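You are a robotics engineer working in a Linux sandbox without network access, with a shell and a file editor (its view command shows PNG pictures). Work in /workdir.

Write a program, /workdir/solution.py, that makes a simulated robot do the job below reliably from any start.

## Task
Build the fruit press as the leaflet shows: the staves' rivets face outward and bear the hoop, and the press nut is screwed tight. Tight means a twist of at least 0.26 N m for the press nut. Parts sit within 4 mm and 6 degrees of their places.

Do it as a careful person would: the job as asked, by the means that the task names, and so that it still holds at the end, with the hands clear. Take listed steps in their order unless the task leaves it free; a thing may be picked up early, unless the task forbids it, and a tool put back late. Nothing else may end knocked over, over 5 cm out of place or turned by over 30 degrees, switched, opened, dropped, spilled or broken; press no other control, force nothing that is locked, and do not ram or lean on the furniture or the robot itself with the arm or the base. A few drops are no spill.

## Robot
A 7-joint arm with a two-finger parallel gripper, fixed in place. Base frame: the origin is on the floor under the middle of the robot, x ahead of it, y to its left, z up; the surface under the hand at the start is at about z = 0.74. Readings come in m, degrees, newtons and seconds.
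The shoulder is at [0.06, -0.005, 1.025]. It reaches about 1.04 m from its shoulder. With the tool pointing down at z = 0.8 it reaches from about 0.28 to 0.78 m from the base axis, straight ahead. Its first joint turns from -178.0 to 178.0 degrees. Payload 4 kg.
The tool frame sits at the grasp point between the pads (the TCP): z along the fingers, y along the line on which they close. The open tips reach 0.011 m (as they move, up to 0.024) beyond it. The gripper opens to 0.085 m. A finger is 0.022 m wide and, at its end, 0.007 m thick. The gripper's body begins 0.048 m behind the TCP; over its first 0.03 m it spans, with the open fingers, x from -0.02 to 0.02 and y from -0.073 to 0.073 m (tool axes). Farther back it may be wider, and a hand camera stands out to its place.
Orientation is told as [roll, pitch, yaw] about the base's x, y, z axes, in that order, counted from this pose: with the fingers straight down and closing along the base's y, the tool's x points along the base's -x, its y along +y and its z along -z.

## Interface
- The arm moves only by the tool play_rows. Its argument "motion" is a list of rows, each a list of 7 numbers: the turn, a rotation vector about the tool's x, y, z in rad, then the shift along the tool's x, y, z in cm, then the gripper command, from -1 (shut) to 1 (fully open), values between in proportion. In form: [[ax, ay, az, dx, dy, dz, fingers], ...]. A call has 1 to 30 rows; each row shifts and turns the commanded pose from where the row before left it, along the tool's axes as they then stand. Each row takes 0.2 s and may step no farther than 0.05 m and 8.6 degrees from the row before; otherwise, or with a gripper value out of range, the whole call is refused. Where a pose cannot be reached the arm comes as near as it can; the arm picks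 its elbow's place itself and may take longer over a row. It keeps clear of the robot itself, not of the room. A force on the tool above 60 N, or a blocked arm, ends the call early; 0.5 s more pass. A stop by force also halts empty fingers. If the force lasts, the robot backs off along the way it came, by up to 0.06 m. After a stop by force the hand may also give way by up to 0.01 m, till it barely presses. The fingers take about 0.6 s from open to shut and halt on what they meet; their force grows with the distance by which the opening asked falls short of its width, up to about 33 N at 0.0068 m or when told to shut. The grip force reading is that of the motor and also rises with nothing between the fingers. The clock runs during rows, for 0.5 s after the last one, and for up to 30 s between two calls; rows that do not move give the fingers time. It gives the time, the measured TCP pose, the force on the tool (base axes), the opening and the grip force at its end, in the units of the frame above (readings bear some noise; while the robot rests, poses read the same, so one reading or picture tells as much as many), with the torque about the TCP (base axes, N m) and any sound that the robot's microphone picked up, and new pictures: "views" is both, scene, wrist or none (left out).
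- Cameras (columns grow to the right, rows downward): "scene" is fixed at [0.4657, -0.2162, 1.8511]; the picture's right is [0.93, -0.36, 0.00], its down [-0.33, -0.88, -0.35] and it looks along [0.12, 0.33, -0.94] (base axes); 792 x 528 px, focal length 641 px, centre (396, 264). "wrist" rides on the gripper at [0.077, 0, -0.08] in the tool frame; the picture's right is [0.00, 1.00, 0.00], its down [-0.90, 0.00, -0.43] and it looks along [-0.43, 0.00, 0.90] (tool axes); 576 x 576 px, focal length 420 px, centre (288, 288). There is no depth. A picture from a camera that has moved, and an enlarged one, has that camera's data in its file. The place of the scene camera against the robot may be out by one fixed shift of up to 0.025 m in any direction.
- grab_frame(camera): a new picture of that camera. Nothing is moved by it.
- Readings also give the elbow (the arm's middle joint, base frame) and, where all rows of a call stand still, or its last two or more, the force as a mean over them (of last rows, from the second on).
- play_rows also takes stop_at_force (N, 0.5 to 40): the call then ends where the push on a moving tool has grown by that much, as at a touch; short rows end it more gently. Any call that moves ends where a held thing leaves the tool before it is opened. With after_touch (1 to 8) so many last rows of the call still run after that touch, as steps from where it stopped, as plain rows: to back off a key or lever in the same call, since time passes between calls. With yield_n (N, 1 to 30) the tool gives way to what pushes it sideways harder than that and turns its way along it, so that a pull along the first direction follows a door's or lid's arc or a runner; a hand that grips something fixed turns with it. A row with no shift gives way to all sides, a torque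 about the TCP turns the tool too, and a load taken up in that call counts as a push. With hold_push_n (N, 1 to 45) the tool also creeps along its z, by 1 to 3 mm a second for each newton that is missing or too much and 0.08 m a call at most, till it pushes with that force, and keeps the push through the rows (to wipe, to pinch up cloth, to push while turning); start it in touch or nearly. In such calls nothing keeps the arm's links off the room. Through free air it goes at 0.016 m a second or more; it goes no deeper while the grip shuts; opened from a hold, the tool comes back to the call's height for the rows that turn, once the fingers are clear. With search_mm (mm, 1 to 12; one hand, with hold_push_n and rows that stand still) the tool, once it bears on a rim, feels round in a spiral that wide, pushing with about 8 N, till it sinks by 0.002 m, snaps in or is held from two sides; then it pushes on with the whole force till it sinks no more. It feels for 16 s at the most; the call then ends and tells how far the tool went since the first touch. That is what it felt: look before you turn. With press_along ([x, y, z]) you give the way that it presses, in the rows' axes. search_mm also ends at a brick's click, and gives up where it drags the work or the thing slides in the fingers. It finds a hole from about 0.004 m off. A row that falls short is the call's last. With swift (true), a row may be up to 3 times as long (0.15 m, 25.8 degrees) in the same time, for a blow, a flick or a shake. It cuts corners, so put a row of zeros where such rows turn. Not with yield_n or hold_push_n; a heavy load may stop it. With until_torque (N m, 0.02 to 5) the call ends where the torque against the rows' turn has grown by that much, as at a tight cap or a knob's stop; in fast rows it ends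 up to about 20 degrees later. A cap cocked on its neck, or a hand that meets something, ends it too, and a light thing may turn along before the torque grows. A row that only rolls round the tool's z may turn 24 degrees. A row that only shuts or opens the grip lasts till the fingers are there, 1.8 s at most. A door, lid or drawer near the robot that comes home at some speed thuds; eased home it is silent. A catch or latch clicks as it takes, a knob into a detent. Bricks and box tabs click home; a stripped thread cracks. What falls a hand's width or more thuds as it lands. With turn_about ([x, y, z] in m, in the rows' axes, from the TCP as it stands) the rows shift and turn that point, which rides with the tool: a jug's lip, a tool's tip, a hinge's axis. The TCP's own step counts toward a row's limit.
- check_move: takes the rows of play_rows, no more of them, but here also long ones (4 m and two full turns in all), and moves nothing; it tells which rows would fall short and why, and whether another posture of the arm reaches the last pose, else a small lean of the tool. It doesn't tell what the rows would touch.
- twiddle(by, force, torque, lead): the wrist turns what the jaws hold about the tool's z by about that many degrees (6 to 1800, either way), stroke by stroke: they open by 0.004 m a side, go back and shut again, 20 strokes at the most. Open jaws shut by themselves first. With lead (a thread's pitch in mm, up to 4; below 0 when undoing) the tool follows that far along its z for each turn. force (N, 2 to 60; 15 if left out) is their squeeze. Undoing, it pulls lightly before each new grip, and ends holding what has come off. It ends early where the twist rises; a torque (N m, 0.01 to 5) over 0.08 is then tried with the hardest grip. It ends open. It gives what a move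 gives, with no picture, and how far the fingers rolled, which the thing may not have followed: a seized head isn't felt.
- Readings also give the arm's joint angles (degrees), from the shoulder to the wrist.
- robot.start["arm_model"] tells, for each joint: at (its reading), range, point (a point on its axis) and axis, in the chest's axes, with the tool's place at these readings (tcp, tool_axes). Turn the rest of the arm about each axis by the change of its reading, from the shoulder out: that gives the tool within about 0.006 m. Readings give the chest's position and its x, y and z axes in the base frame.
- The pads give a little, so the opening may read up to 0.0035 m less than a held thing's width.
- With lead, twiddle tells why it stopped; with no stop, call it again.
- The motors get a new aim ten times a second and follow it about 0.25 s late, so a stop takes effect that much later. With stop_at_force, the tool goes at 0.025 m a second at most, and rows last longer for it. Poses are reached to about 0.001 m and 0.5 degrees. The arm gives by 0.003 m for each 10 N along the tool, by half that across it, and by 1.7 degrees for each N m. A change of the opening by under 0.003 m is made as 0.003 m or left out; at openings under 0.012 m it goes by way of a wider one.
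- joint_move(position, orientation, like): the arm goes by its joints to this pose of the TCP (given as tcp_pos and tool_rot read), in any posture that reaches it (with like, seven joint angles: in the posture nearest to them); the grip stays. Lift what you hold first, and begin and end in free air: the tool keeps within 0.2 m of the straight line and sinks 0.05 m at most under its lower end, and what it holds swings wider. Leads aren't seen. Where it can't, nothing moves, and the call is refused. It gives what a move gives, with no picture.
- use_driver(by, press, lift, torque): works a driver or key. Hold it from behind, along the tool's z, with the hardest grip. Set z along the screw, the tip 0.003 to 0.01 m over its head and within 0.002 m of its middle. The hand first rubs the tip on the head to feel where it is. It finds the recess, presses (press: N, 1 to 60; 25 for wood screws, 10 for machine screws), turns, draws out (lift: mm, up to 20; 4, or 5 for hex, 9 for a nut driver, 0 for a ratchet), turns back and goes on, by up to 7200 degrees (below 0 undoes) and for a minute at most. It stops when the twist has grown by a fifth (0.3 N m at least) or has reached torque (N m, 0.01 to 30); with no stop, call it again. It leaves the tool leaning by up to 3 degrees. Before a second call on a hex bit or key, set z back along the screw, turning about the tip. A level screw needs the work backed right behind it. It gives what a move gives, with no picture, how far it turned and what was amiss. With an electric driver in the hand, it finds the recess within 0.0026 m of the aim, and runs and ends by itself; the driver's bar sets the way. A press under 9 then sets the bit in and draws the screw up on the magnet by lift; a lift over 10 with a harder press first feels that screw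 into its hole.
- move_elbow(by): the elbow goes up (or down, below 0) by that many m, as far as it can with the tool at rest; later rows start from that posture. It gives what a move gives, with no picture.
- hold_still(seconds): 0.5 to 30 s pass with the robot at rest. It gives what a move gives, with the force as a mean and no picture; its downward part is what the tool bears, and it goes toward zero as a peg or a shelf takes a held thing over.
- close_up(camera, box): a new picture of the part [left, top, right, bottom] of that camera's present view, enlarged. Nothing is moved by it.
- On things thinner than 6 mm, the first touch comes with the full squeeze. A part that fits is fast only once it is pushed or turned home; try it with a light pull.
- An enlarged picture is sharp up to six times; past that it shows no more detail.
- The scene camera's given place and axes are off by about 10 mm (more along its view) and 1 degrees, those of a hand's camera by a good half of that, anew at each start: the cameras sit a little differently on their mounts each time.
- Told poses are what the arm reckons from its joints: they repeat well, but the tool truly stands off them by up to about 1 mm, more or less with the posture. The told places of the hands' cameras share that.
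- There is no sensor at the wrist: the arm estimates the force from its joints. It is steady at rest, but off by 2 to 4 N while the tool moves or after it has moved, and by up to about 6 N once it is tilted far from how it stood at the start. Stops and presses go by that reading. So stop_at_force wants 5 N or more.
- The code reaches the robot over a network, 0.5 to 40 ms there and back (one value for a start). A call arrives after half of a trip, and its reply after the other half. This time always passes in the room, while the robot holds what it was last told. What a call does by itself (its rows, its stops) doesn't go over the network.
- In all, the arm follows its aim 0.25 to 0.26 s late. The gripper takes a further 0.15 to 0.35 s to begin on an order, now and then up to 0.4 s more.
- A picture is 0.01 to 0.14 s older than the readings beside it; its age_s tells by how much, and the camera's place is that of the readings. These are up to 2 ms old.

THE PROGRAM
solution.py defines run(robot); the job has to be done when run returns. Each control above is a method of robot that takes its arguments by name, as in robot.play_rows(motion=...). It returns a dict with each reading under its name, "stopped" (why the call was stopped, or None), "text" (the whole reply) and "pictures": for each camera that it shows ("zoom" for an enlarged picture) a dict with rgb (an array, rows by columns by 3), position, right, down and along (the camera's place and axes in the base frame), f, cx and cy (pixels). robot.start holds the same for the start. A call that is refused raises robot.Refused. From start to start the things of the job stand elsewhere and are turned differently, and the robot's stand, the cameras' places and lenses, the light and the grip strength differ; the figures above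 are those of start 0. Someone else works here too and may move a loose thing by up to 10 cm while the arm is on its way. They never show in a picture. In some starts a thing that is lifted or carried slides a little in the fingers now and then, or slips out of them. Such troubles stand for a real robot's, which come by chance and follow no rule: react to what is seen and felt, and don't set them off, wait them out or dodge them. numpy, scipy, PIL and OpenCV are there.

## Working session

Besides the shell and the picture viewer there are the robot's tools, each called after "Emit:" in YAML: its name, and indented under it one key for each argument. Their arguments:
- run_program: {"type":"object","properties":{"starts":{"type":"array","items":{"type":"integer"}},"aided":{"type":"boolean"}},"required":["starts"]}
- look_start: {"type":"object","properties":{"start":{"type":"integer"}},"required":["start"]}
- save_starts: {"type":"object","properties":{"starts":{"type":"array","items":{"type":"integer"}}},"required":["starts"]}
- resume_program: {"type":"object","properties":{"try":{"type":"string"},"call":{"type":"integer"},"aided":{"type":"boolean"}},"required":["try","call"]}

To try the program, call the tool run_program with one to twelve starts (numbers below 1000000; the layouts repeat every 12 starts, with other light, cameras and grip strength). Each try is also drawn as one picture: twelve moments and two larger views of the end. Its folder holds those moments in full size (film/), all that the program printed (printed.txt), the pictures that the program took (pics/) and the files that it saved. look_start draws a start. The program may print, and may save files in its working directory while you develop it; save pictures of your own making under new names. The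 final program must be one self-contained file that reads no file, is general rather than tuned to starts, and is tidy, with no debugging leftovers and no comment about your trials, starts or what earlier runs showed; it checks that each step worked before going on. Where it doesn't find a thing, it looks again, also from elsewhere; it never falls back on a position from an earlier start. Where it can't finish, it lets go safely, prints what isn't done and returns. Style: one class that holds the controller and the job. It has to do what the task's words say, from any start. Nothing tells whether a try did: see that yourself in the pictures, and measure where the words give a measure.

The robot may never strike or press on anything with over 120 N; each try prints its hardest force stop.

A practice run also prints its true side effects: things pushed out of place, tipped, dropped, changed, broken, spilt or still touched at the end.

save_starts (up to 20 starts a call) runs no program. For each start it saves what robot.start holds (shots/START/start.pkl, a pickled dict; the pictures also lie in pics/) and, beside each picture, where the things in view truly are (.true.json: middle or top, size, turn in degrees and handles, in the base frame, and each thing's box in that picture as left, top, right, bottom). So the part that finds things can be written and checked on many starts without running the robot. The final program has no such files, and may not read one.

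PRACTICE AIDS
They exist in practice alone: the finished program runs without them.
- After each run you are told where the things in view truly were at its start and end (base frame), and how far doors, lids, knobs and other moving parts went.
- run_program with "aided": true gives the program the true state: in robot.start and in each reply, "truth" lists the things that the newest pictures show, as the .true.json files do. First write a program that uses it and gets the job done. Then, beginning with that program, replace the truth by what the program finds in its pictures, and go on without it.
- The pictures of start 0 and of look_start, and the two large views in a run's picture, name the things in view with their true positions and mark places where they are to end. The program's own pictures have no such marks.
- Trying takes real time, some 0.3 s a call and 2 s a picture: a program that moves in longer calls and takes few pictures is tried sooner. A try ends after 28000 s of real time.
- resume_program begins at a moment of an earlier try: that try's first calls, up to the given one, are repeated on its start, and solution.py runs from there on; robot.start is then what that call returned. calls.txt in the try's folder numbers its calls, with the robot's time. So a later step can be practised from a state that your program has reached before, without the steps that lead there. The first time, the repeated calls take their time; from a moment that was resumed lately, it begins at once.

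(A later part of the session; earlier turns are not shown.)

```bash
cd /workdir; cat src/60_act*
```

```text
    # ------------------------------------------------------------ handling

    def in_place(self, part):
        """Whether a part sits in one of its places; till it is tight, the nut's place is anywhere on the thread."""
        if part.kind == 'press nut':
            local = inv(self.press) @ part.T
            highest = TIGHT_NUT if self.tight else SEATS[part.kind][0] * MM
            return guided(part.kind, local) and TIGHT_NUT - 4 * MM < local[2, 3] < highest + 4 * MM
        seats = self.seats(part.kind) + seats_of(part.kind, self.press)
        near = [T for T in seats if apart(part.T, T)[0] < 3.2 * MM]
        return part.sure and any(apart(part.T, T @ R)[1] < rad(5.3) for T in near for R in likenesses(part.kind, 120))

    def strayings(self, part):
        """Poses that a part may have taken by itself: a stave leans in its slot, the nut slips round in the fingers."""
        if part.views or abs(part.T[2, 2]) < 0.98:
            return []
        if part.kind == 'stave':
            foot, most = shift(z=-0.047 * np.sign(part.T[2, 2])), 2.6 if self.in_press(part) else 8
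            return [part.T @ foot @ turn(X, angle) @ inv(foot) for angle in rad(steps(most, 1.3))]
        return [part.T @ turn(Z, angle) for angle in rad(np.arange(0, 180, 4)) if part.kind == 'press nut']

    def in_press(self, part):
        return np.linalg.norm((part.T - self.press)[:2, 3]) < 0.07

    def confirm(self, part, view, least_credit=0.36):
        """Fits a part to a close view; raises if it is not where it was known to be."""
        blockers = self.world([part])
        if part.views:
            give = (0.05,) * 3 + (0.002,) * 3
        else:
            give = (0.006, 0.006, 0.02) + ((3e-4, 3e-4, 6e-4) if self.in_press(part) else (8e-4, 8e-4, 2e-4))

        def settled(start):
            T, _ = fit(body_of(part.kind), start, [view] + part.views, (2, 1.2, 0.8), blockers, give)
            return edge_credit(part.kind, T, [view], blockers), T

        best = settled(part.T)
        if best[0] < 0.7:
            rivals = [(credit_there - 0.04, T) for credit_there, T in map(settled, self.strayings(part))]
            best = max([best] + rivals, key=lambda pair: pair[0])
        part.credit, T = best
        if part.credit < least_credit:
            self.lose(part)
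            raise RuntimeError(f'the {part.kind} is not where it was')
        part.T = T
        if part.kind == 'stave':
            read_rivet(part, [view], blockers)

    def measure_hold(self, view):
        """Finds how the held part sits between the fingers, where it may have slid or turned."""
        part, back, pivot = self.held, inv(view.tool), shift(z=0.012)
        own = changed(view, eye=self.mount, hand=placed(view.hand, back))
        blockers = placed(only(self.world(), 'boxes', 'drums'), back)
        s, give = placed(body_of(part.kind), inv(pivot) @ part.in_hand), (0.002, 0.012, 0.002, 0.0008, 0.0001, 0.0008)

        def settled(start, trust):
            T = fit(s, start, [own], (2, 1.2, 0.8, 0.6), blockers, give, 1e-6)[0] @ inv(pivot) @ part.in_hand
            core = apply(T, CORES[part.kind])[None]
            alike = likeness('wood', [own], core, blockers, 1)[0] if part.kind == 'stave' else 1
            return edge_credit(part.kind, T, [own], blockers, trust) * min(1, 0.3 + 0.8 * alike), T

        slides = twist_grid(ry=rad(steps(14, 2)), x=steps(0.015, 0.0015), z=steps(0.015, 0.0015))
        best = settled(pivot, 0.7)
        needed = best[0] + 0.06
        for start in [pivot @ turn(Y, angle) for angle in rad([0, -30, 30]) if needed < 0.82]:
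            scores = rate(s, start, [own], slides, 1.0 * MM, blockers)
            for i in peaks(slides * (0, 0.05, 0, 1, 0, 1), scores, 4 * MM, 6):
                credit_there, T = settled(nudged(start, slides[i]), 0.2)
                worth = credit_there - 5 * np.linalg.norm(slides[i, 3:])
                needed, best = (worth, (credit_there, T)) if worth > needed else (needed, best)
        part.credit, part.in_hand = best

    def measure_roll(self, view):
        """Finds how far an upright stave is turned about its length between the fingers."""
        blockers, give = only(self.world(), 'boxes', 'drums'), (0.002, 0.002, 0.04) + (0.3 * MM,) * 3
        T, _ = fit(body_of('stave'), view.tool @ self.held.in_hand, [view], (1.2, 1, 0.8, 0.6), blockers, give, 1e-6)
        self.held.in_hand = inv(view.tool) @ T

    def check_grip(self):
        """Raises if the held part has left the fingers."""
        part = self.held
        part.T = self.tool @ part.in_hand
        if self.reading['width'] < max(part.width - 5 * MM, 0.4 * part.width):
            self.lose(part)
            raise RuntimeError(f'the {part.kind} has slipped out of the fingers')

    def withdraw(self):
        """Draws the open hand back along its axis."""
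        self.inch(self.tool @ shift(z=-0.02), 0.007)
        self.glide(self.aim @ shift(z=0.02 - STANDOFF))

    def close_in(self, T):
        """Slides the open fingers gently up to a grasp; returns whether they got there."""
        self.inch(T @ shift(z=-0.03), 0.02)
        if self.inch(T @ shift(z=-0.008), 0.005, 8) or self.inch(T @ shift(z=-0.008), 0.002, 6):
            self.inch(T, 0.002, 6)
        return (inv(T) @ self.tool)[2, 3] > -3 * MM

    def take(self, move):
        """Closes the fingers on a part; returns False if a close look shows that the move has to be planned anew."""
        part, planned, sure = move.part, move.part.T @ move.grasp, move.part.sure
        self.set_opening(move.width + 2 * move.gap)
        self.travel(planned @ shift(z=-STANDOFF))
        self.confirm(part, self.snap())
        T = part.T @ move.grasp
        if apart(T, planned)[0] > 2.5 * MM or apart(T, planned)[1] > rad(10) or sure > part.sure:
            return False
        if not self.close_in(T):
            self.withdraw()
            self.lose(part)
            raise RuntimeError(f'the fingers met something on their way to the {part.kind}')
        off = twist_between(np.eye(4), inv(T) @ self.tool)
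        self.grip(0)
        part.firm = move.way == 'firm'
        if not max(1.5 * MM, part.firm * (move.width - 4.5 * MM)) < self.reading['width'] < move.width + 2.5 * MM:
            self.grip(move.width + 2 * move.gap)
            self.withdraw()
            self.lose(part)
            raise RuntimeError(f'the fingers did not close on the {part.kind} as they should')
        self.held, self.reviewed = part, self.reviewed and part.kind not in ('stave', 'press nut')
        part.views, part.fitted, part.width = [], False, move.width if part.firm else 8 * MM
        part.in_hand = inv(move.grasp @ nudged(np.eye(4), off * (0, 1, 0, 1, 0, 1)))
        return True

    def lift(self, source):
        """Raises the held part clear of the site that it was taken from."""
        start = self.tool
        for lift, step, force in zip(source.lifts, (0.004, 0.012), (20, None)):
            self.inch(shift(*lift) @ start, step, force)
            self.check_grip()

    def sight(self, site, view):
        """The site's pose as the view shows it, going by the socket, slot, pegs or spindle that is to take the part."""
        held, on_pegs = self.held, (self.held.kind, site.name) == ('block', 'press')
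        guides = join(placed(PRESS, self.press), shapes_of(self.fitted()))
        if on_pegs:
            guides.wire = shapes_of(self.fitted('plate', 'block')).wire
        mouth = site.T[:3, 3] + Z * (site.entry - underside(held.kind, site.T))
        guides.wire = guides.wire[np.linalg.norm(guides.wire[:, :3] - mouth, axis=1) < 0.11]
        blockers = join(placed(SHAPES[held.kind], view.tool @ held.in_hand), shapes_of(without(self.loose(), [held])))
        give = (1e-5, 1e-5, 0.01 if on_pegs else 1e-5, 0.0004, 0.0004, 0.0001)
        T, _ = fit(placed(guides, shift(*-mouth)), shift(*mouth), [view], (1.5, 1.0, 0.7), blockers, give, 1e-6)
        return T @ shift(*-mouth) @ site.T

    def bring(self, T, height, step, force=None):
        """Moves the held part to this height above the pose T; returns the height at which it then is."""
        self.inch(shift(z=height) @ T @ inv(self.held.in_hand), step, force)
        self.check_grip()
        return self.held.T[2, 3] - T[2, 3]

    def insert(self, site):
        """Lowers the held part into its socket or slot or onto its spindle or pegs; returns whether it went home."""
        toward = unit((self.tool @ self.mount)[:3, 2] * (1, 1, 0) + 1e-6 * X)
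        self.bring(site.T, site.entry + 0.022, 0.015)
        for tries, (along, across) in enumerate(PROBES):
            self.bring(site.T, site.entry + 0.007, 0.005, 8)
            view, stubborn = self.snap(), tries > 0 and self.held.kind == 'stave'
            self.measure_hold(view)
            if stubborn:
                self.measure_roll(view)
            T = shift(*(along * toward + across * np.cross(Z, toward)) * MM) @ self.sight(site, view)
            inside = max(site.entry - 0.009, 0.002)
            legs = ((site.entry + 0.0045, 0.002), (site.entry + 0.002, 0.002), (inside, 0.001))
            if all(self.bring(T, height, step, 10 if stubborn else 6) < height + 2.5 * MM for height, step in legs):
                break
        else:
            return False
        T = shift(*(self.held.T[:3, 3] - T[:3, 3]) * (0.5, 0.5, 0)) @ T
        for force in (10, 14, 18):
            if self.held.T[2, 3] - T[2, 3] > 0.007:
                self.bring(T, 0.004, 0.005, force)
        slack = np.clip(site.entry - 7 * MM, 3.5 * MM, 9 * MM)
        return -5.5 * MM < self.bring(T, -0.007 - site.drop, 0.001, 7) + site.drop < slack + site.drop

    def lay(self, site):
        """Lowers the held part onto the bare board or table; returns whether it got there."""
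        self.bring(site.T, 0.03, 0.012, None if self.held.firm else 8)
        self.bring(site.T, 0.006, 0.005, 8)
        return self.bring(site.T, -0.007, 0.0015, 5) < (2 * MM if self.held.firm else 0.02)

    def release(self):
        self.held = None
        self.grip(self.reading['width'] + 2 * NARROW_GAP + 2 * MM)
        self.withdraw()

    def put(self, site):
        """Carries the held part to a site and leaves it there; raises, still holding it, if it does not go in."""
        part, hover = self.held, shift(*site.lifts[-1]) @ site.T
        self.travel(hover @ inv(part.in_hand))
        self.check_grip()
        if part.firm:
            self.measure_hold(self.snap())
            part.firm = part.credit > 0.52
        hand = join(hand_at(self.reading['width']), hand_at(self.reading['width'] + 2 * NARROW_GAP))
        way_down = [shift(z=z) @ site.T @ inv(part.in_hand) for z in spread(0, site.lifts[-1][2], 0.01)]
        if (site.entry and not part.firm) or not all(self.reachable(T, hand, site.cloud, 0) for T in way_down):
            raise RuntimeError(f'the {part.kind} has slid too far in the fingers')
        if not (self.insert(site) if site.entry else self.lay(site)):
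            self.mishaps.append(site.T @ inv(part.in_hand))
            self.bring(hover, 0, 0.008)
            raise RuntimeError(f'the {part.kind} does not go in')
        part.T = shift(z=-site.drop) @ site.T
        self.release()
        if part.firm:
            self.confirm(part, self.snap(), 0.36 if site.name == 'press' else 0.56)
            part.fitted = self.in_place(part)
        else:
            self.lose(part)

    def push(self, move):
        """Slides a part along the ground with the shut fingertips."""
        part, planned = move.part, move.part.T @ move.grasp
        self.set_opening(0)
        self.travel(planned @ shift(z=-STANDOFF))
        before = part.T
        self.confirm(part, self.snap())
        if apart(before, part.T)[0] > 2.5 * MM:
            return
        arrived = self.close_in(shift(*(part.T - before)[:3, 3]) @ planned)
        if arrived:
            self.inch(shift(*move.slide) @ self.tool, 0.003, 11)
            self.inch(shift(*-RUN_UP * unit(move.slide)) @ self.tool, 0.002)
            part.T = move.after
        self.withdraw()
        self.lose(part)
        if not arrived:
            raise RuntimeError(f'the fingers met something beside the {part.kind}')

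    def make(self, move):
        """Carries out a move; a grasp that leads to trouble, or round in circles, is noted to be shunned."""
        part = move.part
        tool, part.moves, part.inspected = part.T @ move.grasp, part.moves + 1, False
        self.mishaps.append(tool)
        try:
            if move.way == 'push':
                self.push(move)
            elif self.take(move):
                self.lift(move.source)
                self.put(move.target)
        except RuntimeError:
            part.setbacks += 1
            raise
        if part.moves < 6:
            self.mishaps.pop()

    def nut_grasp(self, nut):
        """The upright grasp across the nut's bar from which the wrist can turn clockwise the farthest."""
        grasps = [turn(Z, angle) @ pose(0.016 * Z, DOWN) for angle in (0, np.pi)]
        rolls = [-np.inf if q is None else q[6] for q, _ in (posture(self.arm, nut.T @ grasp) for grasp in grasps)]
        return Record(part=nut, grasp=grasps[np.argmax(rolls)], width=32 * MM, gap=WIDE_GAP, way='firm')

    def wrist_room(self):
        """How far the wrist can still turn clockwise."""
        return rad(self.reading['joint angles'][6] - 2) - self.arm.limits[6, 0]

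    def wind(self, angle, rows, **options):
        """Turns the held nut clockwise; returns whether it went all the way."""
        start = self.tool
        self.play([self.aim @ turn(Z, angle * (k + 1) / rows) for k in range(rows)], free=False, **options)
        return apart(start @ turn(Z, angle), self.tool)[1] < rad(4) and self.wrist_room() > 0

    def on_thread(self, T):
        """The nearest pose that the nut can have on the spindle."""
        return pose((*self.press[:2, 3], max(T[2, 3], self.press[2, 3] + TIGHT_NUT))) @ turn(Z, heading(T[:3, 0]))

    def screw(self, nut):
        """Gives the nut up to half a turn, and notes when it has become tight."""
        nut.T = self.on_thread(nut.T)
        if not self.take(self.nut_grasp(nut)):
            return
        if not self.wind(np.clip(self.wrist_room() - rad(8), 0.5, np.pi), 30, hold_push_n=8, until_torque=0.55):
            for _ in range(30):
                self.settle()
                self.tight = self.reading['moment'][2] > TIGHT_TWIST
                if self.tight or not self.wind(rad(3), 2):
                    break
        self.check_grip()
        self.release()
        nut.T, nut.fitted = self.on_thread(nut.T), True
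```

```bash
cd /workdir; cat src/50_class.py src/70_job.py
```

```text
class PressBuilder:
    """Drives the arm and builds the fruit press."""

    def __init__(self, robot):
        self.robot = robot
        self.arm = arm_of(robot.start)
        self.reading = robot.start
        self.aim = self.tool
        self.fingers = 1.0
        picture = robot.start['pictures']['wrist']
        self.told_axes = self.tool[:3, :3].T @ camera_pose(picture)[:3, :3]
        self.mount = inv(self.tool) @ camera_pose(picture)
        self.press = None
        self.surroundings = shape()
        self.parts = []
        self.held = None
        self.missing = []
        self.mishaps = []
        self.fresh_looks = 6
        self.located = self.reviewed = self.tight = False
        self.views = []
        self.grey = 0.0
        self.settled = True
        self.lens = {'f': picture['f'], 'centre': np.array([picture['cx'], picture['cy']]),
                     'size': np.array(picture['rgb'].shape[1::-1])}

    # ------------------------------------------------------------ moving

    @property
    def tool(self):
        return tool_pose(self.reading)

    def play(self, poses, free=True, **options):
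        """Runs through the poses; returns whether all were played. In free air the aim is trimmed to the readings."""
        for i in range(0, len(poses), 30):
            batch = poses[i:i + 30]
            self.reading = self.robot.play_rows(motion=rows_for(self.aim, batch, self.fingers), **options)
            self.settled = False
            distance, angle = apart(batch[-1], self.tool)
            if self.reading['stopped'] or distance > 0.015 or angle > rad(3):
                self.aim = self.tool
                return False
            self.aim = batch[-1]
        if free:
            self.aim = nudged(self.aim, 0.25 * twist_between(self.aim, self.tool))
        return True

    def glide(self, T):
        """A straight move through free air."""
        return self.play(between(self.aim, T, 0.03))

    def settle(self):
        if not self.settled:
            self.reading, self.settled = self.robot.hold_still(seconds=0.5), True

    def inch(self, T, step, force=None):
        """A straight move that makes up for how far the arm stands off its aim; returns whether it went all the way."""
        poses = between(self.aim, nudged(T, twist_between(self.tool, self.aim)), step)
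        return self.play(poses, free=False, **({'stop_at_force': force} if force else {}))

    def set_opening(self, opening):
        self.fingers = float(np.clip(2 * opening / FULL_OPENING - 1, -1, 1))

    def grip(self, opening):
        self.set_opening(opening)
        self.play([self.aim], free=False)

    def world(self, but=()):
        """Everything that stands still, as one shape."""
        return join(placed(PRESS, self.press), self.surroundings, shapes_of(without(self.parts, [self.held, *but])))

    def load(self):
        """The solids that move with the tool."""
        hand = join(hand_at(self.reading['width']), hand_at((self.fingers + 1) / 2 * FULL_OPENING))
        if self.held:
            return join(hand, placed(only(SHAPES[self.held.kind], 'boxes', 'drums'), self.held.in_hand))
        return hand

    def joints(self, T):
        """The joint angles of the arm's simple model at a pose near the present one."""
        now = rad(self.reading['joint angles'])
        options = postures(self.arm, T, rad(steps(90, 3)))
        if options is None:
            return now
        options = np.r_[options, options * (1, 1, 1, 1, 1, -1, 1) + np.pi * np.array([0, 0, 0, 0, 1, 0, 1])]
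        options += np.round((now - options) / (2 * np.pi)) * 2 * np.pi
        return options[np.argmin(np.linalg.norm(options - now, axis=1))]

    def route(self, start, goal, solids, cloud):
        """Poses along a clear path between two postures, raised at the shoulder as far as needed; or None."""
        first, last = forward(self.arm, start)[0], forward(self.arm, goal)[0]
        ends = [(T, clearance(solids, T, cloud, self.press)) for T in (first, last)]
        for rise, ramp in ((0, 0.3), (0.12, 0.3), (0.24, 0.25), (0.24, 0.08), (0.4, 0.25), (0.4, 0.08), (0.6, 0.12)):
            def at(s):
                along = np.clip((s - 0.6 * (0.3 - ramp)) / (1 - 1.2 * (0.3 - ramp)), 0, 1)
                lift = rise * np.sin(np.pi / 2 * min(1, s / 0.3, (1 - s) / 0.3))
                return forward(self.arm, start + (goal - start) * along - lift * np.eye(7)[1])[0]

            poses, s, gap = [first], 0.0, ends[0][1]
            while s < 1 and len(poses) < 200:
                step = min(1 - s, 0.25)
                while True:
                    T = at(s + step)
                    excess = stride(poses[-1], T, np.clip(gap, 0.012, 0.045))
                    if excess <= 1:
                        break
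                    step *= 0.93 / excess
                s, gap = s + step, clearance(solids, T, cloud, self.press)
                poses.append(T)
                if gap < min([0.028] + [g - 0.002 + 0.15 * apart(T, end)[0] for end, g in ends]):
                    break
            else:
                if s >= 1:
                    return poses[1:]
        return None

    def escapes(self, T, solids, cloud):
        """Short straight ways from a pose into open space, each as a list of poses, the handiest first."""
        here, gap = posture(self.arm, T, LEAST_SPARE)[0], clearance(solids, T, cloud, self.press)
        ways = [(max(0.028 - gap, 0), [T])]
        for move in (0.035 * Z, -0.04 * T[:3, 2], 0.07 * Z, -0.08 * T[:3, 2], 0.12 * Z):
            poses = between(T, shift(*move) @ T, 0.018)
            gaps, there = [clearance(solids, P, cloud, self.press) for P in poses], posture(self.arm, poses[-1])[0]
            handy = there is not None and (here is None or effort(here, there) < 1.2)
            if handy and min(gaps) > min(gap - 3 * MM, 0.012):
                ways.append((max(0.028 - gaps[-1], 0) + 0.05 * np.linalg.norm(move), [T] + poses))
        return [poses for _, poses in sorted(ways, key=lambda way: way[0])]

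    def path(self, T):
        """Poses along a clear path from the present aim to T."""
        solids, cloud = self.load(), self.world().cloud
        ways = list(itertools.product(*[enumerate(self.escapes(end, solids, cloud)) for end in (self.aim, T)]))
        for (_, out), (_, back) in sorted(ways, key=lambda pair: pair[0][0] + pair[1][0])[:10]:
            poses = self.route(self.joints(out[-1]), posture(self.arm, back[-1], LEAST_SPARE)[0], solids, cloud)
            if poses:
                return out[1:] + between(out[-1], poses[0], 0.048, rad(8.5)) + poses[1:] + back[-2::-1]
        raise RuntimeError('there is no clear path')

    def travel(self, T):
        """Goes to a pose by a clear path."""
        if posture(self.arm, T, LEAST_SPARE)[0] is None:
            raise RuntimeError('a pose is out of reach')
        for _ in range(3):
            if self.play(self.path(T)):
                return
            if self.held:
                self.check_grip()
            if self.reading['stopped']:
                raise RuntimeError('the arm was stopped: ' + str(self.reading['stopped']))
        raise RuntimeError('the arm falls short of a pose')

    def reachable(self, T, solids, cloud, margin):
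        in_reach = posture(self.arm, T, LEAST_SPARE)[0] is not None
        return in_reach and clearance(solids, T, cloud, self.press, margin + MM) >= margin

    # ------------------------------------------------------------ looking

    def snap(self, box=None):
        """A wrist picture, or an enlarged part of it."""
        self.settle()
        if box is None:
            picture = self.robot.grab_frame(camera='wrist')['pictures']['wrist']
        else:
            picture = self.robot.close_up(camera='wrist', box=box)['pictures']['zoom']
        tool = pose(self.reading['tcp_pos'], camera_pose(picture)[:3, :3] @ self.told_axes.T)
        view = make_view(picture, tool @ self.mount, placed(hand_in_view(self.reading['width']), tool), self.grey)
        view.tool = tool
        return view

    def viewpoint(self, target, distance, azimuth, slant, roll):
        """The tool pose that shows the target, above the fingers in the picture, from this direction."""
        out = bearing(azimuth) * np.sin(slant) + Z * np.cos(slant)
        eye = frame(target + out * distance, -out, bearing(azimuth - np.pi / 2)) @ turn(Z, roll) @ turn(X, rad(-9))
        return eye @ inv(self.mount)

    def visit(self, poses):
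        """Goes to each pose that can be reached, the nearest first, and yields there."""
        left = [(T, posture(self.arm, T, LEAST_SPARE)[0]) for T in poses]
        while left:
            now = rad(self.reading['joint angles'])
            T, _ = left.pop(int(np.argmin([effort(now, q) for _, q in left])))
            try:
                self.travel(T)
            except RuntimeError:
                continue
            yield T

    def pictures_from(self, poses):
        return [self.snap() for _ in self.visit(poses)]

    def choose_views(self, points, aims, distance, count, slants=(30,), blockers=None, known=(), faces=None):
        """Up to count viewpoints that, with the known views, show the points from as many sides as can be.

        faces are the directions in which the points look, if they lie on flat faces."""
        sides = np.array([bearing(a) for a in np.arange(8) * np.pi / 4])

        def worth(eye):
            local = apply(inv(eye), points)
            u, v = (local[:, :2] / np.maximum(local[:, 2:], 1e-3) * self.lens['f'] / self.lens['centre']).T
            seen = (np.abs(u) < 0.92) & (v > -0.92) & ((v < 0.15) | ((v < 0.75) & (np.abs(u) < 0.35)))
            if blockers is not None:
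                seen &= ~hidden(points, eye[:3, 3], blockers)
            out = eye[:3, 3] - points
            sharp = np.minimum(distance / np.linalg.norm(out, axis=1), 1) ** 2
            if faces is not None:
                sharp *= np.clip(dot(unit(out), faces) / 0.3, 0.05, 1)
            return (seen * sharp)[:, None] * np.clip(0.25 + unit(out) @ sides.T / 0.5, 0.1, 1)

        options, azimuths, rolls = [], np.arange(10) * np.pi / 5, np.arange(4) * np.pi / 2
        for aim, azimuth, slant, roll in itertools.product(aims, azimuths, slants, rolls):
            T = self.viewpoint(aim, distance, azimuth, rad(slant), roll)
            q, strain = posture(self.arm, T)
            if q is not None and strain < 1.2:
                options.append((T, q, worth(T @ self.mount)))
        solids, cloud = self.load(), self.world().cloud
        have = sum((worth(view.eye) for view in known), np.zeros((len(points), 8)))
        chosen, postures_so_far = [], [rad(self.reading['joint angles'])]
        while options and len(chosen) < count:
            gains = [(np.exp(-have) * (1 - np.exp(-w))).sum() / (1 + 0.12 * min(effort(q, p) for p in postures_so_far))
                     for _, q, w in options]
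            for i in np.argsort(gains)[::-1]:
                T, q, w = options[i]
                options[i] = None
                if clearance(solids, T, cloud, self.press) > 0.03:
                    chosen.append(T)
                    postures_so_far.append(q)
                    have = have + w
                    break
            options = [option for option in options if option is not None]
        return chosen

    def locate_press(self):
        """Finds the press and, from several views of it, the wrist camera's true place on the hand."""
        picture = self.robot.start['pictures']['scene']
        scene = make_view(picture, camera_pose(picture))
        for guess in red_places(scene, TABLE_GUESS + 0.05) + [0.6 * bearing(a) for a in rad([0, 30, -30, 60, -60])]:
            self.press = shift(guess[0], guess[1], TABLE_GUESS - TABLE)
            self.surroundings = unexplored(self.press)
            for _ in self.visit(self.choose_views(self.press[None, :3, 3], [self.press[:3, 3]], 0.48, 1, (15, 25))):
                ring, found = find_ring(self.snap(), self.press, 0.14)
                if found > 0.6 and self.measure_press(ring):
                    return True
        return False

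    def measure_press(self, ring):
        """Looks at the ring from all round, fits the press and the camera's mount, and returns whether they agree."""
        self.press = pose(ring[:3, 3]) @ turn(Z, heading(ring[:3, 0]))
        self.surroundings = unexplored(self.press)
        centre, solids, cloud = self.press[:3, 3], self.load(), self.world().cloud
        back, poses = heading(-centre), []
        for azimuth, slant, roll in ((0, 40, 180), (-70, 32, 180), (70, 32, 180), (100, 32, 0), (-100, 32, 0),
                                     (180, 18, 0), (30, 30, 0)):
            options = [self.viewpoint(centre, distance, back + rad(azimuth), rad(slant - less), rad(roll))
                       for distance in (0.36, 0.41) for less in (0, 12)]
            poses += [T for T in options if self.reachable(T, solids, cloud, 0.03)][:1]
        views, rings, wide = [], [], []
        for _ in self.visit(poses):
            wide.append(self.snap())
            view = self.snap(zoom_box(wide[-1], centre, 0.115))
            ring, found = find_ring(view, self.press, 0.028)
            if found > 0.6:
                views.append(view)
                rings.append(ring)
        if len(views) < 4:
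            return False
        T, mount = rough_mount(views, rings, self.mount)
        T, mount = calibrate(RING, T, views, mount, (3, 2.5, 2, 1.5, 1.2, 1, 0.8))
        for view in wide:
            view.eye = view.tool @ mount
        turns = [T @ turn(Z, k * np.pi / 5) for k in range(10)]
        T = max(turns, key=lambda T: rate(join(RACKS, BOARD_EDGE), T, wide, np.zeros((1, 6)), 1.5 * MM)[0])
        self.press, self.mount = calibrate(PRESS, T, views + wide, mount, (1.5, 1.2, 1, 0.8, 0.7))
        self.views = wide
        return all(fit(RING, self.press, [view], (0.8,), give=[1e-5] * 6)[1] > 0.7 for view in views)

    def survey(self):
        """Takes pictures of the board and the table round it from many sides, and finds in them what is missing."""
        points = apply(self.press, [(x, y, BOARD) for x in steps(0.55, 0.05) for y in steps(0.25, 0.05) + 0.04
                                    if x < 0.05 or (y < 0.2 and round(x / 0.05) % 2)])
        aims = apply(self.press, [(x, y, BOARD) for x in steps(0.45, 0.15) for y in (-0.1, 0.04, 0.18)])
        views, self.views = self.views, []
        views += self.pictures_from(self.choose_views(points, aims, 0.40, 22 - len(views), known=views))
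        self.grey = board_tint(views, self.press)
        for view in views:
            view.grey = self.grey
        picture = self.robot.grab_frame(camera='scene')['pictures']['scene']
        scene = make_view(picture, camera_pose(picture))
        scene.grey = board_tint([scene], self.press)
        self.surroundings = backdrop(views + [scene], self.press)
        self.take_stock(views, apply(self.press, (0, 0.06, 0)), (0.62, 0.28), 0.38)

    def look_round(self, centre, radius, count):
        """Takes pictures of a spot from several sides and brings what is known of the parts there up to date."""
        points = centre + radius * np.array([(x, y, 0) for x in steps(0.8, 0.4) for y in steps(0.8, 0.4)])
        poses = self.choose_views(points, [centre], 0.22 + radius, count, (20, 35, 50), self.world())
        self.take_stock(self.pictures_from(poses), centre, (radius + 0.03, radius + 0.03), 0.48)

    def inspect(self, stave):
        """Looks at a stave's faces till it is sure where the rivet is."""
        stave.inspected, blockers = True, join(self.world([stave]), placed(SLAT, stave.T))
        open_ways = stave.signs > stave.signs[0] - 3
        heads, faces = rivet_places(stave.T)[open_ways], np.array([stave.T @ flip for flip in FLIPS])[open_ways, :3, 1]
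        for _ in self.visit(self.choose_views(heads, [stave.T[:3, 3]], 0.25, 4, (15, 30, 50), blockers, faces=faces)):
            self.confirm(stave, self.snap())
            if stave.sure:
                return

    def fitted(self, *kinds):
        """The parts that are in their places; only those of some kinds, if any are given."""
        return [p for p in self.parts if p.fitted and (p.kind in kinds or not kinds)]

    def loose(self):
        return [p for p in self.parts if not p.fitted]

    def lacking(self):
        return {kind: count - sum(p.kind == kind for p in self.parts) for kind, count in COUNTS.items()}

    def lose(self, part):
        """Takes a part off the list of those whose places are known."""
        self.parts = without(self.parts, [part])
        self.missing.append(part)
        self.held = None if part is self.held else self.held

    def take_stock(self, views, centre, reach, least_credit):
        """Checks the loose parts round the centre against new views, and looks in them for the lacking parts."""
        for part in list(self.parts):
            if not part.fitted and (np.abs(self.press[:3, :2].T @ (part.T[:3, 3] - centre)) < reach).all():
                seen = candidate(part.kind, part.T, views, self.world([part]))
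                if seen.credit > 0.45 and len(seen.views) > 2:
                    part.T, part.views = seen.T, seen.views[:6]
                elif len(showing(views, part.T[:3, 3])) > 2:
                    self.lose(part)
        hints = self.missing + [Record(kind=p.kind, T=T) for p in self.missing if p.kind == self.due() != 'stave'
                                for T in self.seats(p.kind)]
        found = detect(views, self.press, self.world(), self.lacking(), centre, reach, hints, least_credit)
        for part in found:
            former = min([p for p in self.missing if p.kind == part.kind], key=lambda p: apart(p.T, part.T)[0],
                         default=None)
            if former:
                self.missing = without(self.missing, [former])
                part.moves, part.setbacks = former.moves, former.setbacks
            part.fitted, part.views = self.in_place(part), part.views[:6]
        self.parts += found
        for view in views:
            view.maps.clear()

    # ------------------------------------------------------------ the job

    def unfinished(self):
        """The kinds of parts that are not all in their places, in the leaflet's order."""
        return [kind for kind, count in COUNTS.items() if len(self.fitted(kind)) < count]

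    def due(self):
        """The kind of part whose turn it is; None once all are fitted."""
        return next(iter(self.unfinished()), None)

    def search(self, part):
        """Looks for a part round the place where it was last, ever farther out."""
        part.searches += 1
        if part.searches > 2:
            return self.survey()
        place = np.r_[part.T[:2, 3], min(part.T[2, 3], ground(self.press, part.T[:3, 3]) + 0.04)]
        self.look_round(place, 0.03 + 0.08 * part.searches, 3 + 3 * part.searches)

    def make_room(self, parts):
        """A move that takes another loose part out of the way of these, or of the press."""
        spots = np.array([p.T[:3, 3] for p in parts] + [self.press[:3, 3]])

        def far(part):
            return np.linalg.norm(spots - part.T[:3, 3], axis=1).min()

        others = sorted((p for p in without(self.loose(), parts) if p.moves < 3 and far(p) < 0.16), key=far)
        return next(filter(None, (self.next_move([p], False) for p in others)), None)

    def review(self):
        """Looks at the press from all sides and checks afresh what can be seen of the parts in it."""
        staves = np.array([p.T for p in self.fitted('stave')])
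        heads = np.array([apply(T, RIVET + 4 * MM * Y) for T in staves])
        poses = self.choose_views(heads, [heads.mean(0)], 0.32, 5, (20, 35, 50), self.world(), faces=staves[:, :3, 1])
        views = self.pictures_from(poses)
        self.reviewed = True
        for part in self.fitted():
            known = self.world([part])
            part.T, _ = fit(body_of(part.kind), part.T, views, (2, 1.2, 0.8), known, (0.02,) * 3 + (0.001,) * 3)
            part.credit = edge_credit(part.kind, part.T, views, known, 0.7)
            if part.kind == 'stave':
                read_rivet(part, views, known)
        for part in self.fitted():
            part.fitted = self.in_place(part)
            if part.credit < 0.3:
                self.lose(part)

    def advance(self):
        """Does the next thing that brings the job on; returns False if it is done or nothing more can be done."""
        kind = self.due()
        loose = [p for p in self.loose() if p.kind == kind]
        sought = [p for p in self.missing if p.searches < (3 if loose or p.kind != kind else 5)]
        doubtful = [p for p in loose if not p.sure and not p.inspected and abs(p.T[2, 2]) > 0.98]
        if self.held:
            self.put(self.refuge())
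        elif not self.reviewed and (kind == 'hoop' or self.tight):
            self.review()
        elif self.tight:
            return False
        elif kind is None:
            self.screw(self.fitted('press nut')[0])
        elif sought:
            self.search(sought[0])
        elif doubtful:
            self.inspect(doubtful[0])
        elif loose and (move := self.next_move(loose) or self.make_room(loose) or next(self.pushes(loose[0]), None)):
            self.make(move)
        elif self.fresh_looks:
            self.fresh_looks -= 1
            self.located = self.located or self.locate_press()
            if self.located:
                self.survey()
        else:
            return False
        return True

    def let_go(self):
        """Lowers whatever is still held till it rests on something, leaves it there, and draws the hand back."""
        self.inch(shift(z=-0.3) @ self.tool, 0.005, 8)
        self.release()

    def build(self):
        """Fits the parts in the leaflet's order and tightens the nut, going on after whatever goes wrong."""
        for step in range(MOST_STEPS + 3):
            try:
                if (step >= MOST_STEPS and not self.held) or not self.advance():
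                    break
            except Exception as trouble:
                print('Setback:', trouble)
        if self.held:
            self.let_go()
        undone = [f'{kind} not in place' for kind in self.unfinished()] + ['press nut not tight'] * (not self.tight)
        print('Not done: ' + ', '.join(undone) if undone else 'The press is built and its nut is tight.')


def run(robot):
    PressBuilder(robot).build()
```

```bash
cd /workdir; cat src/45_grasps.py src/40_arm.py src/10_math.py
```

```text
# ---------------------------------------------------------------- grasps
# A grasp is a line along which the hand comes in. Its pose has the fingertips level with an anchor in the part;
# the depth is how far they go on past it.

DEPTHS = np.arange(-12, 37) * MM
WIDE_GAP, NARROW_GAP = 7 * MM, 3.5 * MM
STEEPEST, STANDOFF = rad(68), 0.07
RUN_UP, PUSH_STEP = 3 * MM, 6 * MM


def pinch(width, anchors, xs, zs, cost=0.0, at=np.eye(4)):
    """A way to close on a part along the y axis of the frame at; xs and zs span the patch that the pads can touch."""
    patch = np.stack(np.meshgrid(spread(*xs, 2.0), [0], spread(*zs, 1.5)), -1).reshape(-1, 3)
    anchors = [np.array([x, 0, z]) * MM for x, z in anchors]
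    return Record(width=width * MM, anchors=anchors, patch=patch * MM, cost=cost, at=at)


def all_round(width, heights, zs, sideways=(0,)):
    anchors = list(itertools.product(sideways, heights))
    return [pinch(width, anchors, (0, 0), zs, at=turn(Z, k * np.pi / 12)) for k in range(12)]


PINCHES = {
    'drain tube': all_round(26, (-32, -16, 0, 16, 32), (-42, 42)),
    'stave': [pinch(30, [(0, z) for z in (-44, -30, -15, 0, 15, 30, 44)], (-3, 3), (-53, 53), at=turn(Z, np.pi / 2)),
              pinch(9, [(0, z) for z in (-44, -20, 0, 44)], (-13, 13), (-53, 53))]
             + [pinch(7, [(0, 0)], (0, 0), (-3, 3), 2.0, frame(RIVET, Y, X) @ turn(Z, k * np.pi / 6))
                for k in range(6)],
    'hoop': [pinch(12, [(side * 86, 0), (side * 90, 0)], sorted((side * 73, side * 96)), (-7, 7)) for side in (-1, 1)]
            + [pinch(4, [(0, 0)], (-8, 8), (-9, 9), 1.0, turn(Z, k * np.pi / 6) @ shift(y=70.2 * MM))
               for k in range(12)],
    'plate': all_round(32, (4, 10), (-4, 16)),
    'block': [pinch(54, [(0, z) for z in (-8, 0, 8)], (-9, 9), (-16, 16), at=turn(Z, np.pi / 2)),
              pinch(22, [(x, z) for x in (-14, 0, 14) for z in (-8, 0, 8)], (-25, 25), (-16, 16)),
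              pinch(36, [(0, z) for z in (-14, 0, 14)], (-9, 9), (-25, 25), at=frame((0, 0, 0), X, Y))],
    'thrust disc': all_round(58, (0,), (-6, 6), (-5, 0, 5)),
    'washer': all_round(36, (0,), (-1.5, 1.5), (-5, 0, 5)),
    'press nut': all_round(32, (0, 8), (-15, 15))
                 + [pinch(10, [(side * 31, 0)], sorted((side * 17, side * 46)), (0, 0), 1.0,
                          shift(z=NUT_BAR) @ turn(X, k * np.pi / 12)) for side in (-1, 1) for k in range(12)],
}


@functools.cache
def hand_front(width, gap):
    """For each mm of the tool's x and y, how far ahead the hand reaches, with a margin, as it closes from this gap."""
    spots = np.stack(np.meshgrid(np.arange(-110, 111), np.arange(-110, 111), [0], indexing='ij'), -1)[:, :, 0] * MM
    front = np.full(spots.shape[:2], -9.0)
    margins = np.array([1.4, 1.4, 2, 2, 2] * 2 + [4] * 7) * MM
    for opening in spread(width + 4.4 * MM, width + 2 * gap, 3 * MM) if gap else [width]:
        hand = hand_at(opening)
        for box, margin in zip(hand.boxes, margins):
            axes = box[3:12].reshape(3, 3)
            start, way = (spots - box[:3]) @ axes.T, axes[:, 2] + 1e-9
            a, b = (-box[12:] - margin - start) / way, (box[12:] + margin - start) / way
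            enter, leave = np.minimum(a, b).max(-1), np.maximum(a, b).min(-1)
            front = np.maximum(front, np.where(enter < leave, leave + fingertip(width) - fingertip(opening), -9))
    for drum in hand.drums:
        covered = np.linalg.norm(spots, axis=-1) < drum[7] + 6 * MM
        front = np.maximum(front, np.where(covered, drum[2] + drum[6] + 6 * MM, -9))
    return front


@functools.cache
def hand_corners(width):
    """The corners of the hand as it closes on this width, with some room round those behind the fingers."""
    points = np.concatenate([corners(hand_at(width + 2 * gap)) for gap in (0, WIDE_GAP)])
    return points + np.outer(points[:, 2] < -0.04, 4 * MM * Z)


def free_depth(local, width, gap):
    """How far the hand can go on along its axis before it comes too near the points, given in the tool's frame."""
    cells = np.clip(np.rint(local[:, :2] / MM).astype(int) + 110, 0, 220)
    return (local[:, 2] - hand_front(width, gap)[cells[:, 0], cells[:, 1]]).min(initial=9.0)


def hold_costs(patch, middle, tip):
    """How poor the hold is at each depth, for a patch and the part's middle given in the tool's frame."""
    patch = patch[np.abs(patch[:, 0]) < 11 * MM][:, ::2]
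    past = tip + DEPTHS[:, None] - patch[:, 1]
    inside = np.minimum(np.minimum(past, 34 * MM - past), 11 * MM - np.abs(patch[:, 0]))
    share = (inside > 0) / np.maximum((inside > 0).sum(1, keepdims=True), 1)
    centre = share @ patch
    radius = (share * np.linalg.norm(patch - centre[:, None], axis=2)).sum(1)
    bite, lever = inside.max(1, initial=0), np.linalg.norm(centre - middle[::2], axis=1)
    on_pad = np.abs(tip + DEPTHS - centre[:, 1] - 12 * MM)
    cost = 2 * MM / (radius + MM) * (1 + lever / (50 * MM)) + 5 * np.exp(-bite / (2 * MM)) + on_pad / (60 * MM)
    return np.where(bite > 1.2 * MM, cost, np.inf)


def grasp_table(kind, rows):
    """Poses in the part's frame, widths, and costs at each depth, of the grasps that the part leaves room for."""
    for grasp, width, costs in rows:
        costs[DEPTHS > free_depth(apply(inv(grasp), SHAPES[kind].cloud), width, WIDE_GAP)] = np.inf
    rows = [row for row in rows if row[2].min() < 6]
    return Record(poses=np.reshape([r[0] for r in rows], (-1, 4, 4)), widths=[r[1] for r in rows],
                  costs=np.reshape([r[2] for r in rows], (-1, len(DEPTHS))))


@functools.cache
def grasps_of(kind):
    """The grasps that hold a part in a known way."""
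    rows = []
    for p in PINCHES[kind]:
        for anchor, flip, k in itertools.product(p.anchors, (0, np.pi), range(24)):
            local = shift(*anchor) @ turn(Y, k * np.pi / 12) @ turn(Z, flip) @ shift(z=-fingertip(p.width))
            costs = hold_costs(apply(inv(local), p.patch), inv(p.at @ local)[:3, 3], fingertip(p.width))
            rows.append((p.at @ local, p.width, p.cost + costs))
    return grasp_table(kind, rows)


def level_jaws(at, azimuth, slant):
    """The tool's pose at a point, with its jaws level and its axis leaning by the slant."""
    return pose(at) @ turn(Z, azimuth) @ pose(axes=DOWN) @ turn(Y, slant)


def rough_grasps(kind, T, widest):
    """Grasps with level jaws that take a part as it happens to lie, and may turn it as they close."""
    skin, rows = apply(T, SHAPES[kind].cloud), []
    anchors = apply(T, [z * Z for z in ((-0.03, 0, 0.03) if kind in ('stave', 'drain tube') else (0,))])
    for anchor, k, slant in itertools.product(anchors, range(36), rad([-50, -35, -20, 0, 20, 35, 50])):
        G = level_jaws(anchor, k * np.pi / 18, slant)
        local = apply(inv(G), skin)
        lane = np.abs(local[:, 0]) < 13 * MM
        across = local[lane, 1]
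        width = np.round(np.ptp(across) / (2 * MM)) * 2 * MM
        if width <= min(widest, FULL_OPENING - 2 * WIDE_GAP):
            lower_side = min(skin[lane][side > side.max() - 3 * MM, 2].mean() for side in (across, -across))
            below = DEPTHS * np.cos(slant) + 11 * MM * abs(np.sin(slant)) + min(lower_side - anchor[2] + MM, 0)
            lever = np.linalg.norm(anchor - T[:3, 3])
            costs = width / 0.03 + lever / 0.06 + 3 * np.exp(-below / (4 * MM)) + below / 0.1
            grasp = inv(T) @ G @ shift(0, across.min() + np.ptp(across) / 2, -fingertip(width))
            rows.append((grasp, width, np.where(below > 2.4 * MM, costs, np.inf)))
    return grasp_table(kind, rows)


def push_lines(kind, T):
    """The ways to push a part along the ground: the spot on its side, the way into that side, and the push's way."""
    skin = apply(T, SHAPES[kind].cloud) - T[:3, 3]
    length = heading(T[:3, 2 if abs(T[2, 2]) < 0.7 else 0])
    for side, share in itertools.product(length + np.arange(4) * np.pi / 2, (0, 0.45, -0.45, 0.85, -0.85)):
        depths, offsets = skin @ bearing(side), skin @ bearing(side + np.pi / 2)
        miss = np.abs(offsets - share * np.abs(offsets).max())
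        lane = miss < miss.min() + 4 * MM
        face = skin[lane & (depths < depths[lane].min() + 4 * MM)]
        for angle in rad([0, 30, -30]):
            yield T[:3, 3] + np.r_[face[:, :2].mean(0), face[:, 2].max()], bearing(side), bearing(side + angle)


def sliding(kind, T, spot, inward, way, things):
    """The poses of a pushed part, one for each step, till it jams among the things or turns off the fingertip."""
    left, turned, P = np.cross(Z, way), 0.0, T
    lever = (spot - T[:3, 3]) * (1, 1, 0)
    lever -= left * np.clip(lever @ left, -6 * MM, 6 * MM)
    drag = 0.8 * np.linalg.norm((SHAPES[kind].cloud @ T[:2, :3].T), axis=1).max()
    while apply(turn(Z, turned), inward) @ way > np.cos(rad(45)):
        arm = apply(turn(Z, turned), lever)
        spins = np.cross(arm, way)[2] * PUSH_STEP / (drag ** 2 + arm @ arm) + rad([0, 1, -1, 2.5, -2.5, 4, -4])
        tip = P[:3, 3] + arm
        options = ((spin, shift(*tip + way * PUSH_STEP) @ turn(Z, spin) @ shift(*-tip) @ P) for spin in spins)
        spin, P = next(((spin, Q) for spin, Q in options if passable(kind, T, things, [Q], 0)), (0, None))
        if P is None:
            return
        turned += spin
        yield P


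def pushing_poses(kind, T, spot, way):
    """Poses, the better ones first, from which the shut fingertips can push a part below the spot, with a run-up."""
    skin = apply(T, SHAPES[kind].cloud)
    heights = (min(spot[2] - 7 * MM, skin[:, 2].min() + 8 * MM), spot[2] - 3 * MM)
    slants = rad([0, 20, -20, 40, -40, 55, -55])
    for oblique, height, slant, k in itertools.product((0, 0.5), heights, slants, range(4)):
        tool = level_jaws((*spot[:2], height), heading(way) + (k + oblique) * np.pi / 2, slant)
        tool, back = tool @ shift(11 * MM * np.sign(tool[2, 0].round(3)), 0, -fingertip(0)), 0.01
        while back < 0.035 and (gap := distances(apply(inv(tool), skin + back * way), hand_at(0)).min()) < RUN_UP:
            back += RUN_UP - gap + 0.3 * MM
        if back < 0.035 and tool[:3, 2] @ way > -0.7:
            yield shift(*-back * way) @ tool


def free_slide(tool, way, cloud):
    """How far the shut hand can go this way from a pose, with room to draw back anywhere along it."""
    local, gone = apply(inv(tool), cloud[np.linalg.norm(cloud - tool[:3, 3] - 0.08 * way, axis=1) < 0.25]), 0.0
    while gone < 0.2 and free_depth(local - gone * way @ tool[:3, :3], 0.0, 0.0) >= 0:
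        gone += PUSH_STEP
    return gone - PUSH_STEP


# ---------------------------------------------------------------- where parts go

# Height of each part's middle when it is set down in the press (the nut on the start of the thread),
# and the height at which its underside first meets what guides it.
SEATS = {'drain tube': (20.5, 154), 'stave': (33, 0), 'hoop': (70.5, 88), 'plate': (79, 154), 'block': (93, 82),
         'thrust disc': (117, 154), 'washer': (124.5, 154), 'press nut': (152.7, 154)}
TIGHT_NUT = 141 * MM
TIGHT_TWIST = 0.62
# The nut drags the plate round a little as it becomes tight, so the plate is set down turned the other way.
PLATE_LEAD = rad(2.7)
# The fingers reach below the thin washer, so it is let go a little above its seat.
WASHER_DROP = 5 * MM
# A rough grasp of a stave that is wider than this swings it a long way round.
NARROW_GRASP = 47 * MM
UPSIDE_DOWN = turn(X, np.pi)
ONE_WAY_UP = ('stave', 'plate', 'press nut')
# How parts come to rest on their sides.
LYING = {'stave': [turn(X, np.pi / 2), turn(X, rad(-85.7))], 'drain tube': [turn(X, np.pi / 2)],
         'block': [turn(X, np.pi / 2), turn(Y, np.pi / 2)], 'press nut': [turn(X, np.pi / 2), turn(X, -np.pi / 2)]}


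def seats_of(kind, press):
    """The places of this kind of part in the press."""
    middle = press @ shift(z=SEATS[kind][0] * MM)
    if kind == 'stave':
        return [middle @ turn(Z, k * np.pi / 5) @ shift(y=SOCKET_RADIUS) for k in range(10)]
    return [middle @ shift(y=side * 32 * MM) for side in (-1, 1)] if kind == 'block' else [middle]


def likenesses(kind, count=24):
    """The turns under which a part fits its place as well as before."""
    spins = {'stave': 1, 'hoop': 2, 'plate': 2, 'block': 2}.get(kind, count)
    flips = [np.eye(4)] if kind in ONE_WAY_UP else [np.eye(4), UPSIDE_DOWN]
    return [turn(Z, 2 * np.pi * k / spins) @ flip for flip in flips for k in range(spins)]


def underside(kind, T):
    """How far a part reaches below its middle."""
    return -(SHAPES[kind].cloud @ T[2, :3]).min()


def passable(kind, T, things, poses, room):
    """Whether a part can go from T through the poses and gain this room from the things that it is not seated in."""
    for s in things:
        gap = gap_between(kind, T, s)
        rubs = (gap_between(kind, P, s) < min(gap - 1.2 * MM + 0.15 * (P - T)[2, 3], room) for P in poses)
        if gap > -5 * MM and any(rubs):
            return False
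    return True


def way_out(kind, T, things):
    """The shift after which a part can rise straight up from among the things; None if it is pinned."""
    slants = [bearing(a * np.pi / 4) * np.sin(b) + Z * np.cos(b) for b in rad([30, 60, 82]) for a in range(8)]
    firsts = [0.012 * Z] + [way * far for far in (0.025, 0.05, 0.08) for way in slants]
    for room, first in itertools.product((3 * MM, 0.5 * MM), firsts):
        moves = [first * share for share in (0.2, 0.4, 0.7, 1)] + [first + z * Z for z in np.arange(0.008, 0.07, 0.008)]
        if passable(kind, T, things, [shift(*move) @ T for move in moves], room):
            return first
    return None


# Where to try a part that does not go in at once: mm along and across the camera's line of sight.
PROBES = [(0, 0), (0, 0), (1.6, 0), (-1.6, 0), (0, 1.3), (0, -1.3), (3.2, 0), (-3.2, 0),
          (2, 2), (-2, -2), (2, -2), (-2, 2)]
MOST_STEPS = 150

# ---------------------------------------------------------------- the arm

DOWN = np.diag([-1.0, 1.0, -1.0])
LEAST_SPARE = rad(1.5)


def tool_pose(reading):
    return pose(reading['tcp_pos'], Rotation.from_euler('xyz', reading['tool_rot'], degrees=True).as_matrix() @ DOWN)


def arm_of(start):
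    """The arm as shoulder, elbow and wrist, each a single point."""
    model = start['arm_model']
    points = np.array(model['point'] + [model['tcp']])
    lengths = [np.linalg.norm(points[j] - points[i]) for i, j in ((1, 3), (3, 5), (5, 7))]
    shoulder = np.r_[points[0, :2], points[1, 2]] + start['chest position']
    return Record(shoulder=shoulder, lengths=lengths, limits=rad(model['range']))


def forward(arm, q):
    """Tool pose, elbow and wrist at the joint angles q."""
    T, joints = pose(arm.shoulder), []
    for (twist, bend), length in zip(((q[0], q[1]), (-q[2], q[3]), (-q[4], q[5])), arm.lengths):
        T = T @ turn(Z, twist) @ turn(Y, bend) @ shift(z=length)
        joints.append(T[:3, 3])
    return T @ turn(Z, np.pi - q[6]), joints[0], joints[1]


def postures(arm, T, swivels):
    """Joint angles for a tool pose, one row for each swivel of the elbow away from straight up; None if too far."""
    upper, fore, hand = arm.lengths
    span = T[:3, 3] - hand * T[:3, 2] - arm.shoulder
    reach = np.linalg.norm(span)
    if not upper - fore < reach < upper + fore:
        return None
    axes = frame(arm.shoulder, span, Z)[:3, :3]
    out = (upper ** 2 - fore ** 2 + reach ** 2) / (2 * reach)
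    side = np.sqrt(upper ** 2 - out ** 2)
    e1 = np.c_[side * np.cos(swivels), side * np.sin(swivels), np.full(len(swivels), out)] @ axes.T / upper
    e2 = (span - upper * e1) / fore
    hinge = unit(np.cross(e1, e2))

    def twist_bend_twist(M, free):
        first, bend = np.arctan2(M[:, 1, 2], M[:, 0, 2]), np.arccos(np.clip(M[:, 2, 2], -1, 1))
        last = np.arctan2(M[:, 2, 1], -M[:, 2, 0])
        flip = np.abs((first, last)[free]) > rad((125, 90)[free])
        wrapped = [(a + np.pi * flip + np.pi) % (2 * np.pi) - np.pi for a in (first, last)]
        return wrapped[0], np.where(flip, -bend, bend), wrapped[1]

    q1, q2, q3 = twist_bend_twist(np.stack([np.cross(hinge, e1), hinge, e1], 2), 1)
    q5, q6, q7 = twist_bend_twist(np.stack([np.cross(hinge, e2), hinge, e2], 1) @ T[:3, :3] * (-1, -1, 1), 0)
    return np.c_[q1, q2, -q3, np.arccos(np.clip(dot(e1, e2), -1, 1)), -q5, q6, -q7]


def posture(arm, T, spare=rad(5)):
    """The most comfortable joint angles for a tool pose and their strain (0 is easy).

    Gives (None, inf) if a joint has too little to spare."""
    swivels = rad([0, -12, 12, -24, 24])
    q = postures(arm, T, swivels)
    if q is None:
        return None, np.inf
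    room = np.minimum(q - arm.limits[:, 0], arm.limits[:, 1] - q) - spare
    room[:, 3] = np.minimum(room[:, 3], q[:, 3] - rad(17) - spare)
    strain = np.maximum(1 - room / rad(22), 0).sum(1) + 2 * np.abs(swivels) + np.maximum(np.abs(q[:, 4]) - rad(60), 0)
    strain[(room < 0).any(1)] = np.inf
    best = np.argmin(strain)
    return (q[best], strain[best]) if np.isfinite(strain[best]) else (None, np.inf)


def between(A, B, step=0.045, angle=rad(8)):
    """Evenly spaced poses after A up to B."""
    twist = twist_between(A, B)
    count = int(max(1, np.ceil(np.linalg.norm(twist[3:]) / step), np.ceil(np.linalg.norm(twist[:3]) / angle)))
    return [nudged(A, twist * k / count) for k in range(1, count + 1)]


def rows_for(start, poses, fingers):
    moves = [inv(a) @ b for a, b in zip([start] + poses, poses)]
    return [[*map(float, rotvec(move)), *map(float, 100 * move[:3, 3]), float(fingers)] for move in moves]


def twist_between(A, B):
    return np.r_[rotvec(B[:3, :3] @ A[:3, :3].T), B[:3, 3] - A[:3, 3]]


def stride(A, B, step):
    """The move from A to B as a share of what one row may do, if no point of the hand is to go much beyond step."""
    distance, angle = apart(A, B)
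    return max(distance / step, angle / min(rad(8), step / 0.12))


def effort(q1, q2):
    return (np.abs(q1 - q2) * (1.6, 1.6, 0.3, 1, 0.7, 1, 1)).max()

"""Builds the fruit press as its leaflet shows, by the wrist camera and by touch.

The parts are found by fitting their edges to pictures from several sides. Each is then moved in the leaflet's order,
by way of a rack, a free spot or a push where it cannot be grasped as it has to go in, and checked after every step.
"""
import functools
import heapq
import itertools
from types import SimpleNamespace as Record

import cv2
import numpy as np
from scipy.spatial import cKDTree
from scipy.spatial.transform import Rotation

MM = 0.001
X, Y, Z = np.eye(3)
rad = np.radians


# ---------------------------------------------------------------- poses (4 x 4 matrices)

def unit(v):
    v = np.asarray(v, float)
    return v / np.maximum(np.linalg.norm(v, axis=-1, keepdims=True), 1e-12)


def pose(at=(0, 0, 0), axes=None):
    T = np.eye(4)
    T[:3, 3] = at
    if axes is not None:
        T[:3, :3] = axes
    return T


def shift(x=0.0, y=0.0, z=0.0):
    return pose((x, y, z))


def turn(axis, angle=1.0):
    return pose(axes=cv2.Rodrigues(np.asarray(axis, float) * angle)[0])


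def frame(at, z, x):
    """The pose with this z axis whose x axis is as near to x as can be."""
    z = unit(z)
    y = unit(np.cross(z, x))
    return pose(at, np.column_stack([np.cross(y, z), y, z]))


def inv(T):
    return pose(-T[:3, :3].T @ T[:3, 3], T[:3, :3].T)


def apply(T, points):
    return np.asarray(points) @ T[:3, :3].T + T[:3, 3]


def rotvec(R):
    return Rotation.from_matrix(R[:3, :3]).as_rotvec()


def nudged(T, twist):
    """T turned about its own origin by twist[:3] and shifted by twist[3:], both in the outer frame."""
    return pose(T[:3, 3] + twist[3:], turn(twist[:3])[:3, :3] @ T[:3, :3])


def apart(A, B):
    """Distance and angle between two poses."""
    return np.linalg.norm(A[:3, 3] - B[:3, 3]), np.linalg.norm(rotvec(A[:3, :3].T @ B[:3, :3]))


def heading(v):
    return np.arctan2(v[1], v[0])


def bearing(angle):
    return np.array([np.cos(angle), np.sin(angle), 0.0])


def dot(a, b):
    return np.einsum('...i,...i->...', a, b)


def changed(record, **fields):
    """A copy of a record with some fields set anew."""
    return Record(**{**vars(record), **fields})


def without(records, unwanted):
    return [record for record in records if not any(record is other for other in unwanted)]
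```

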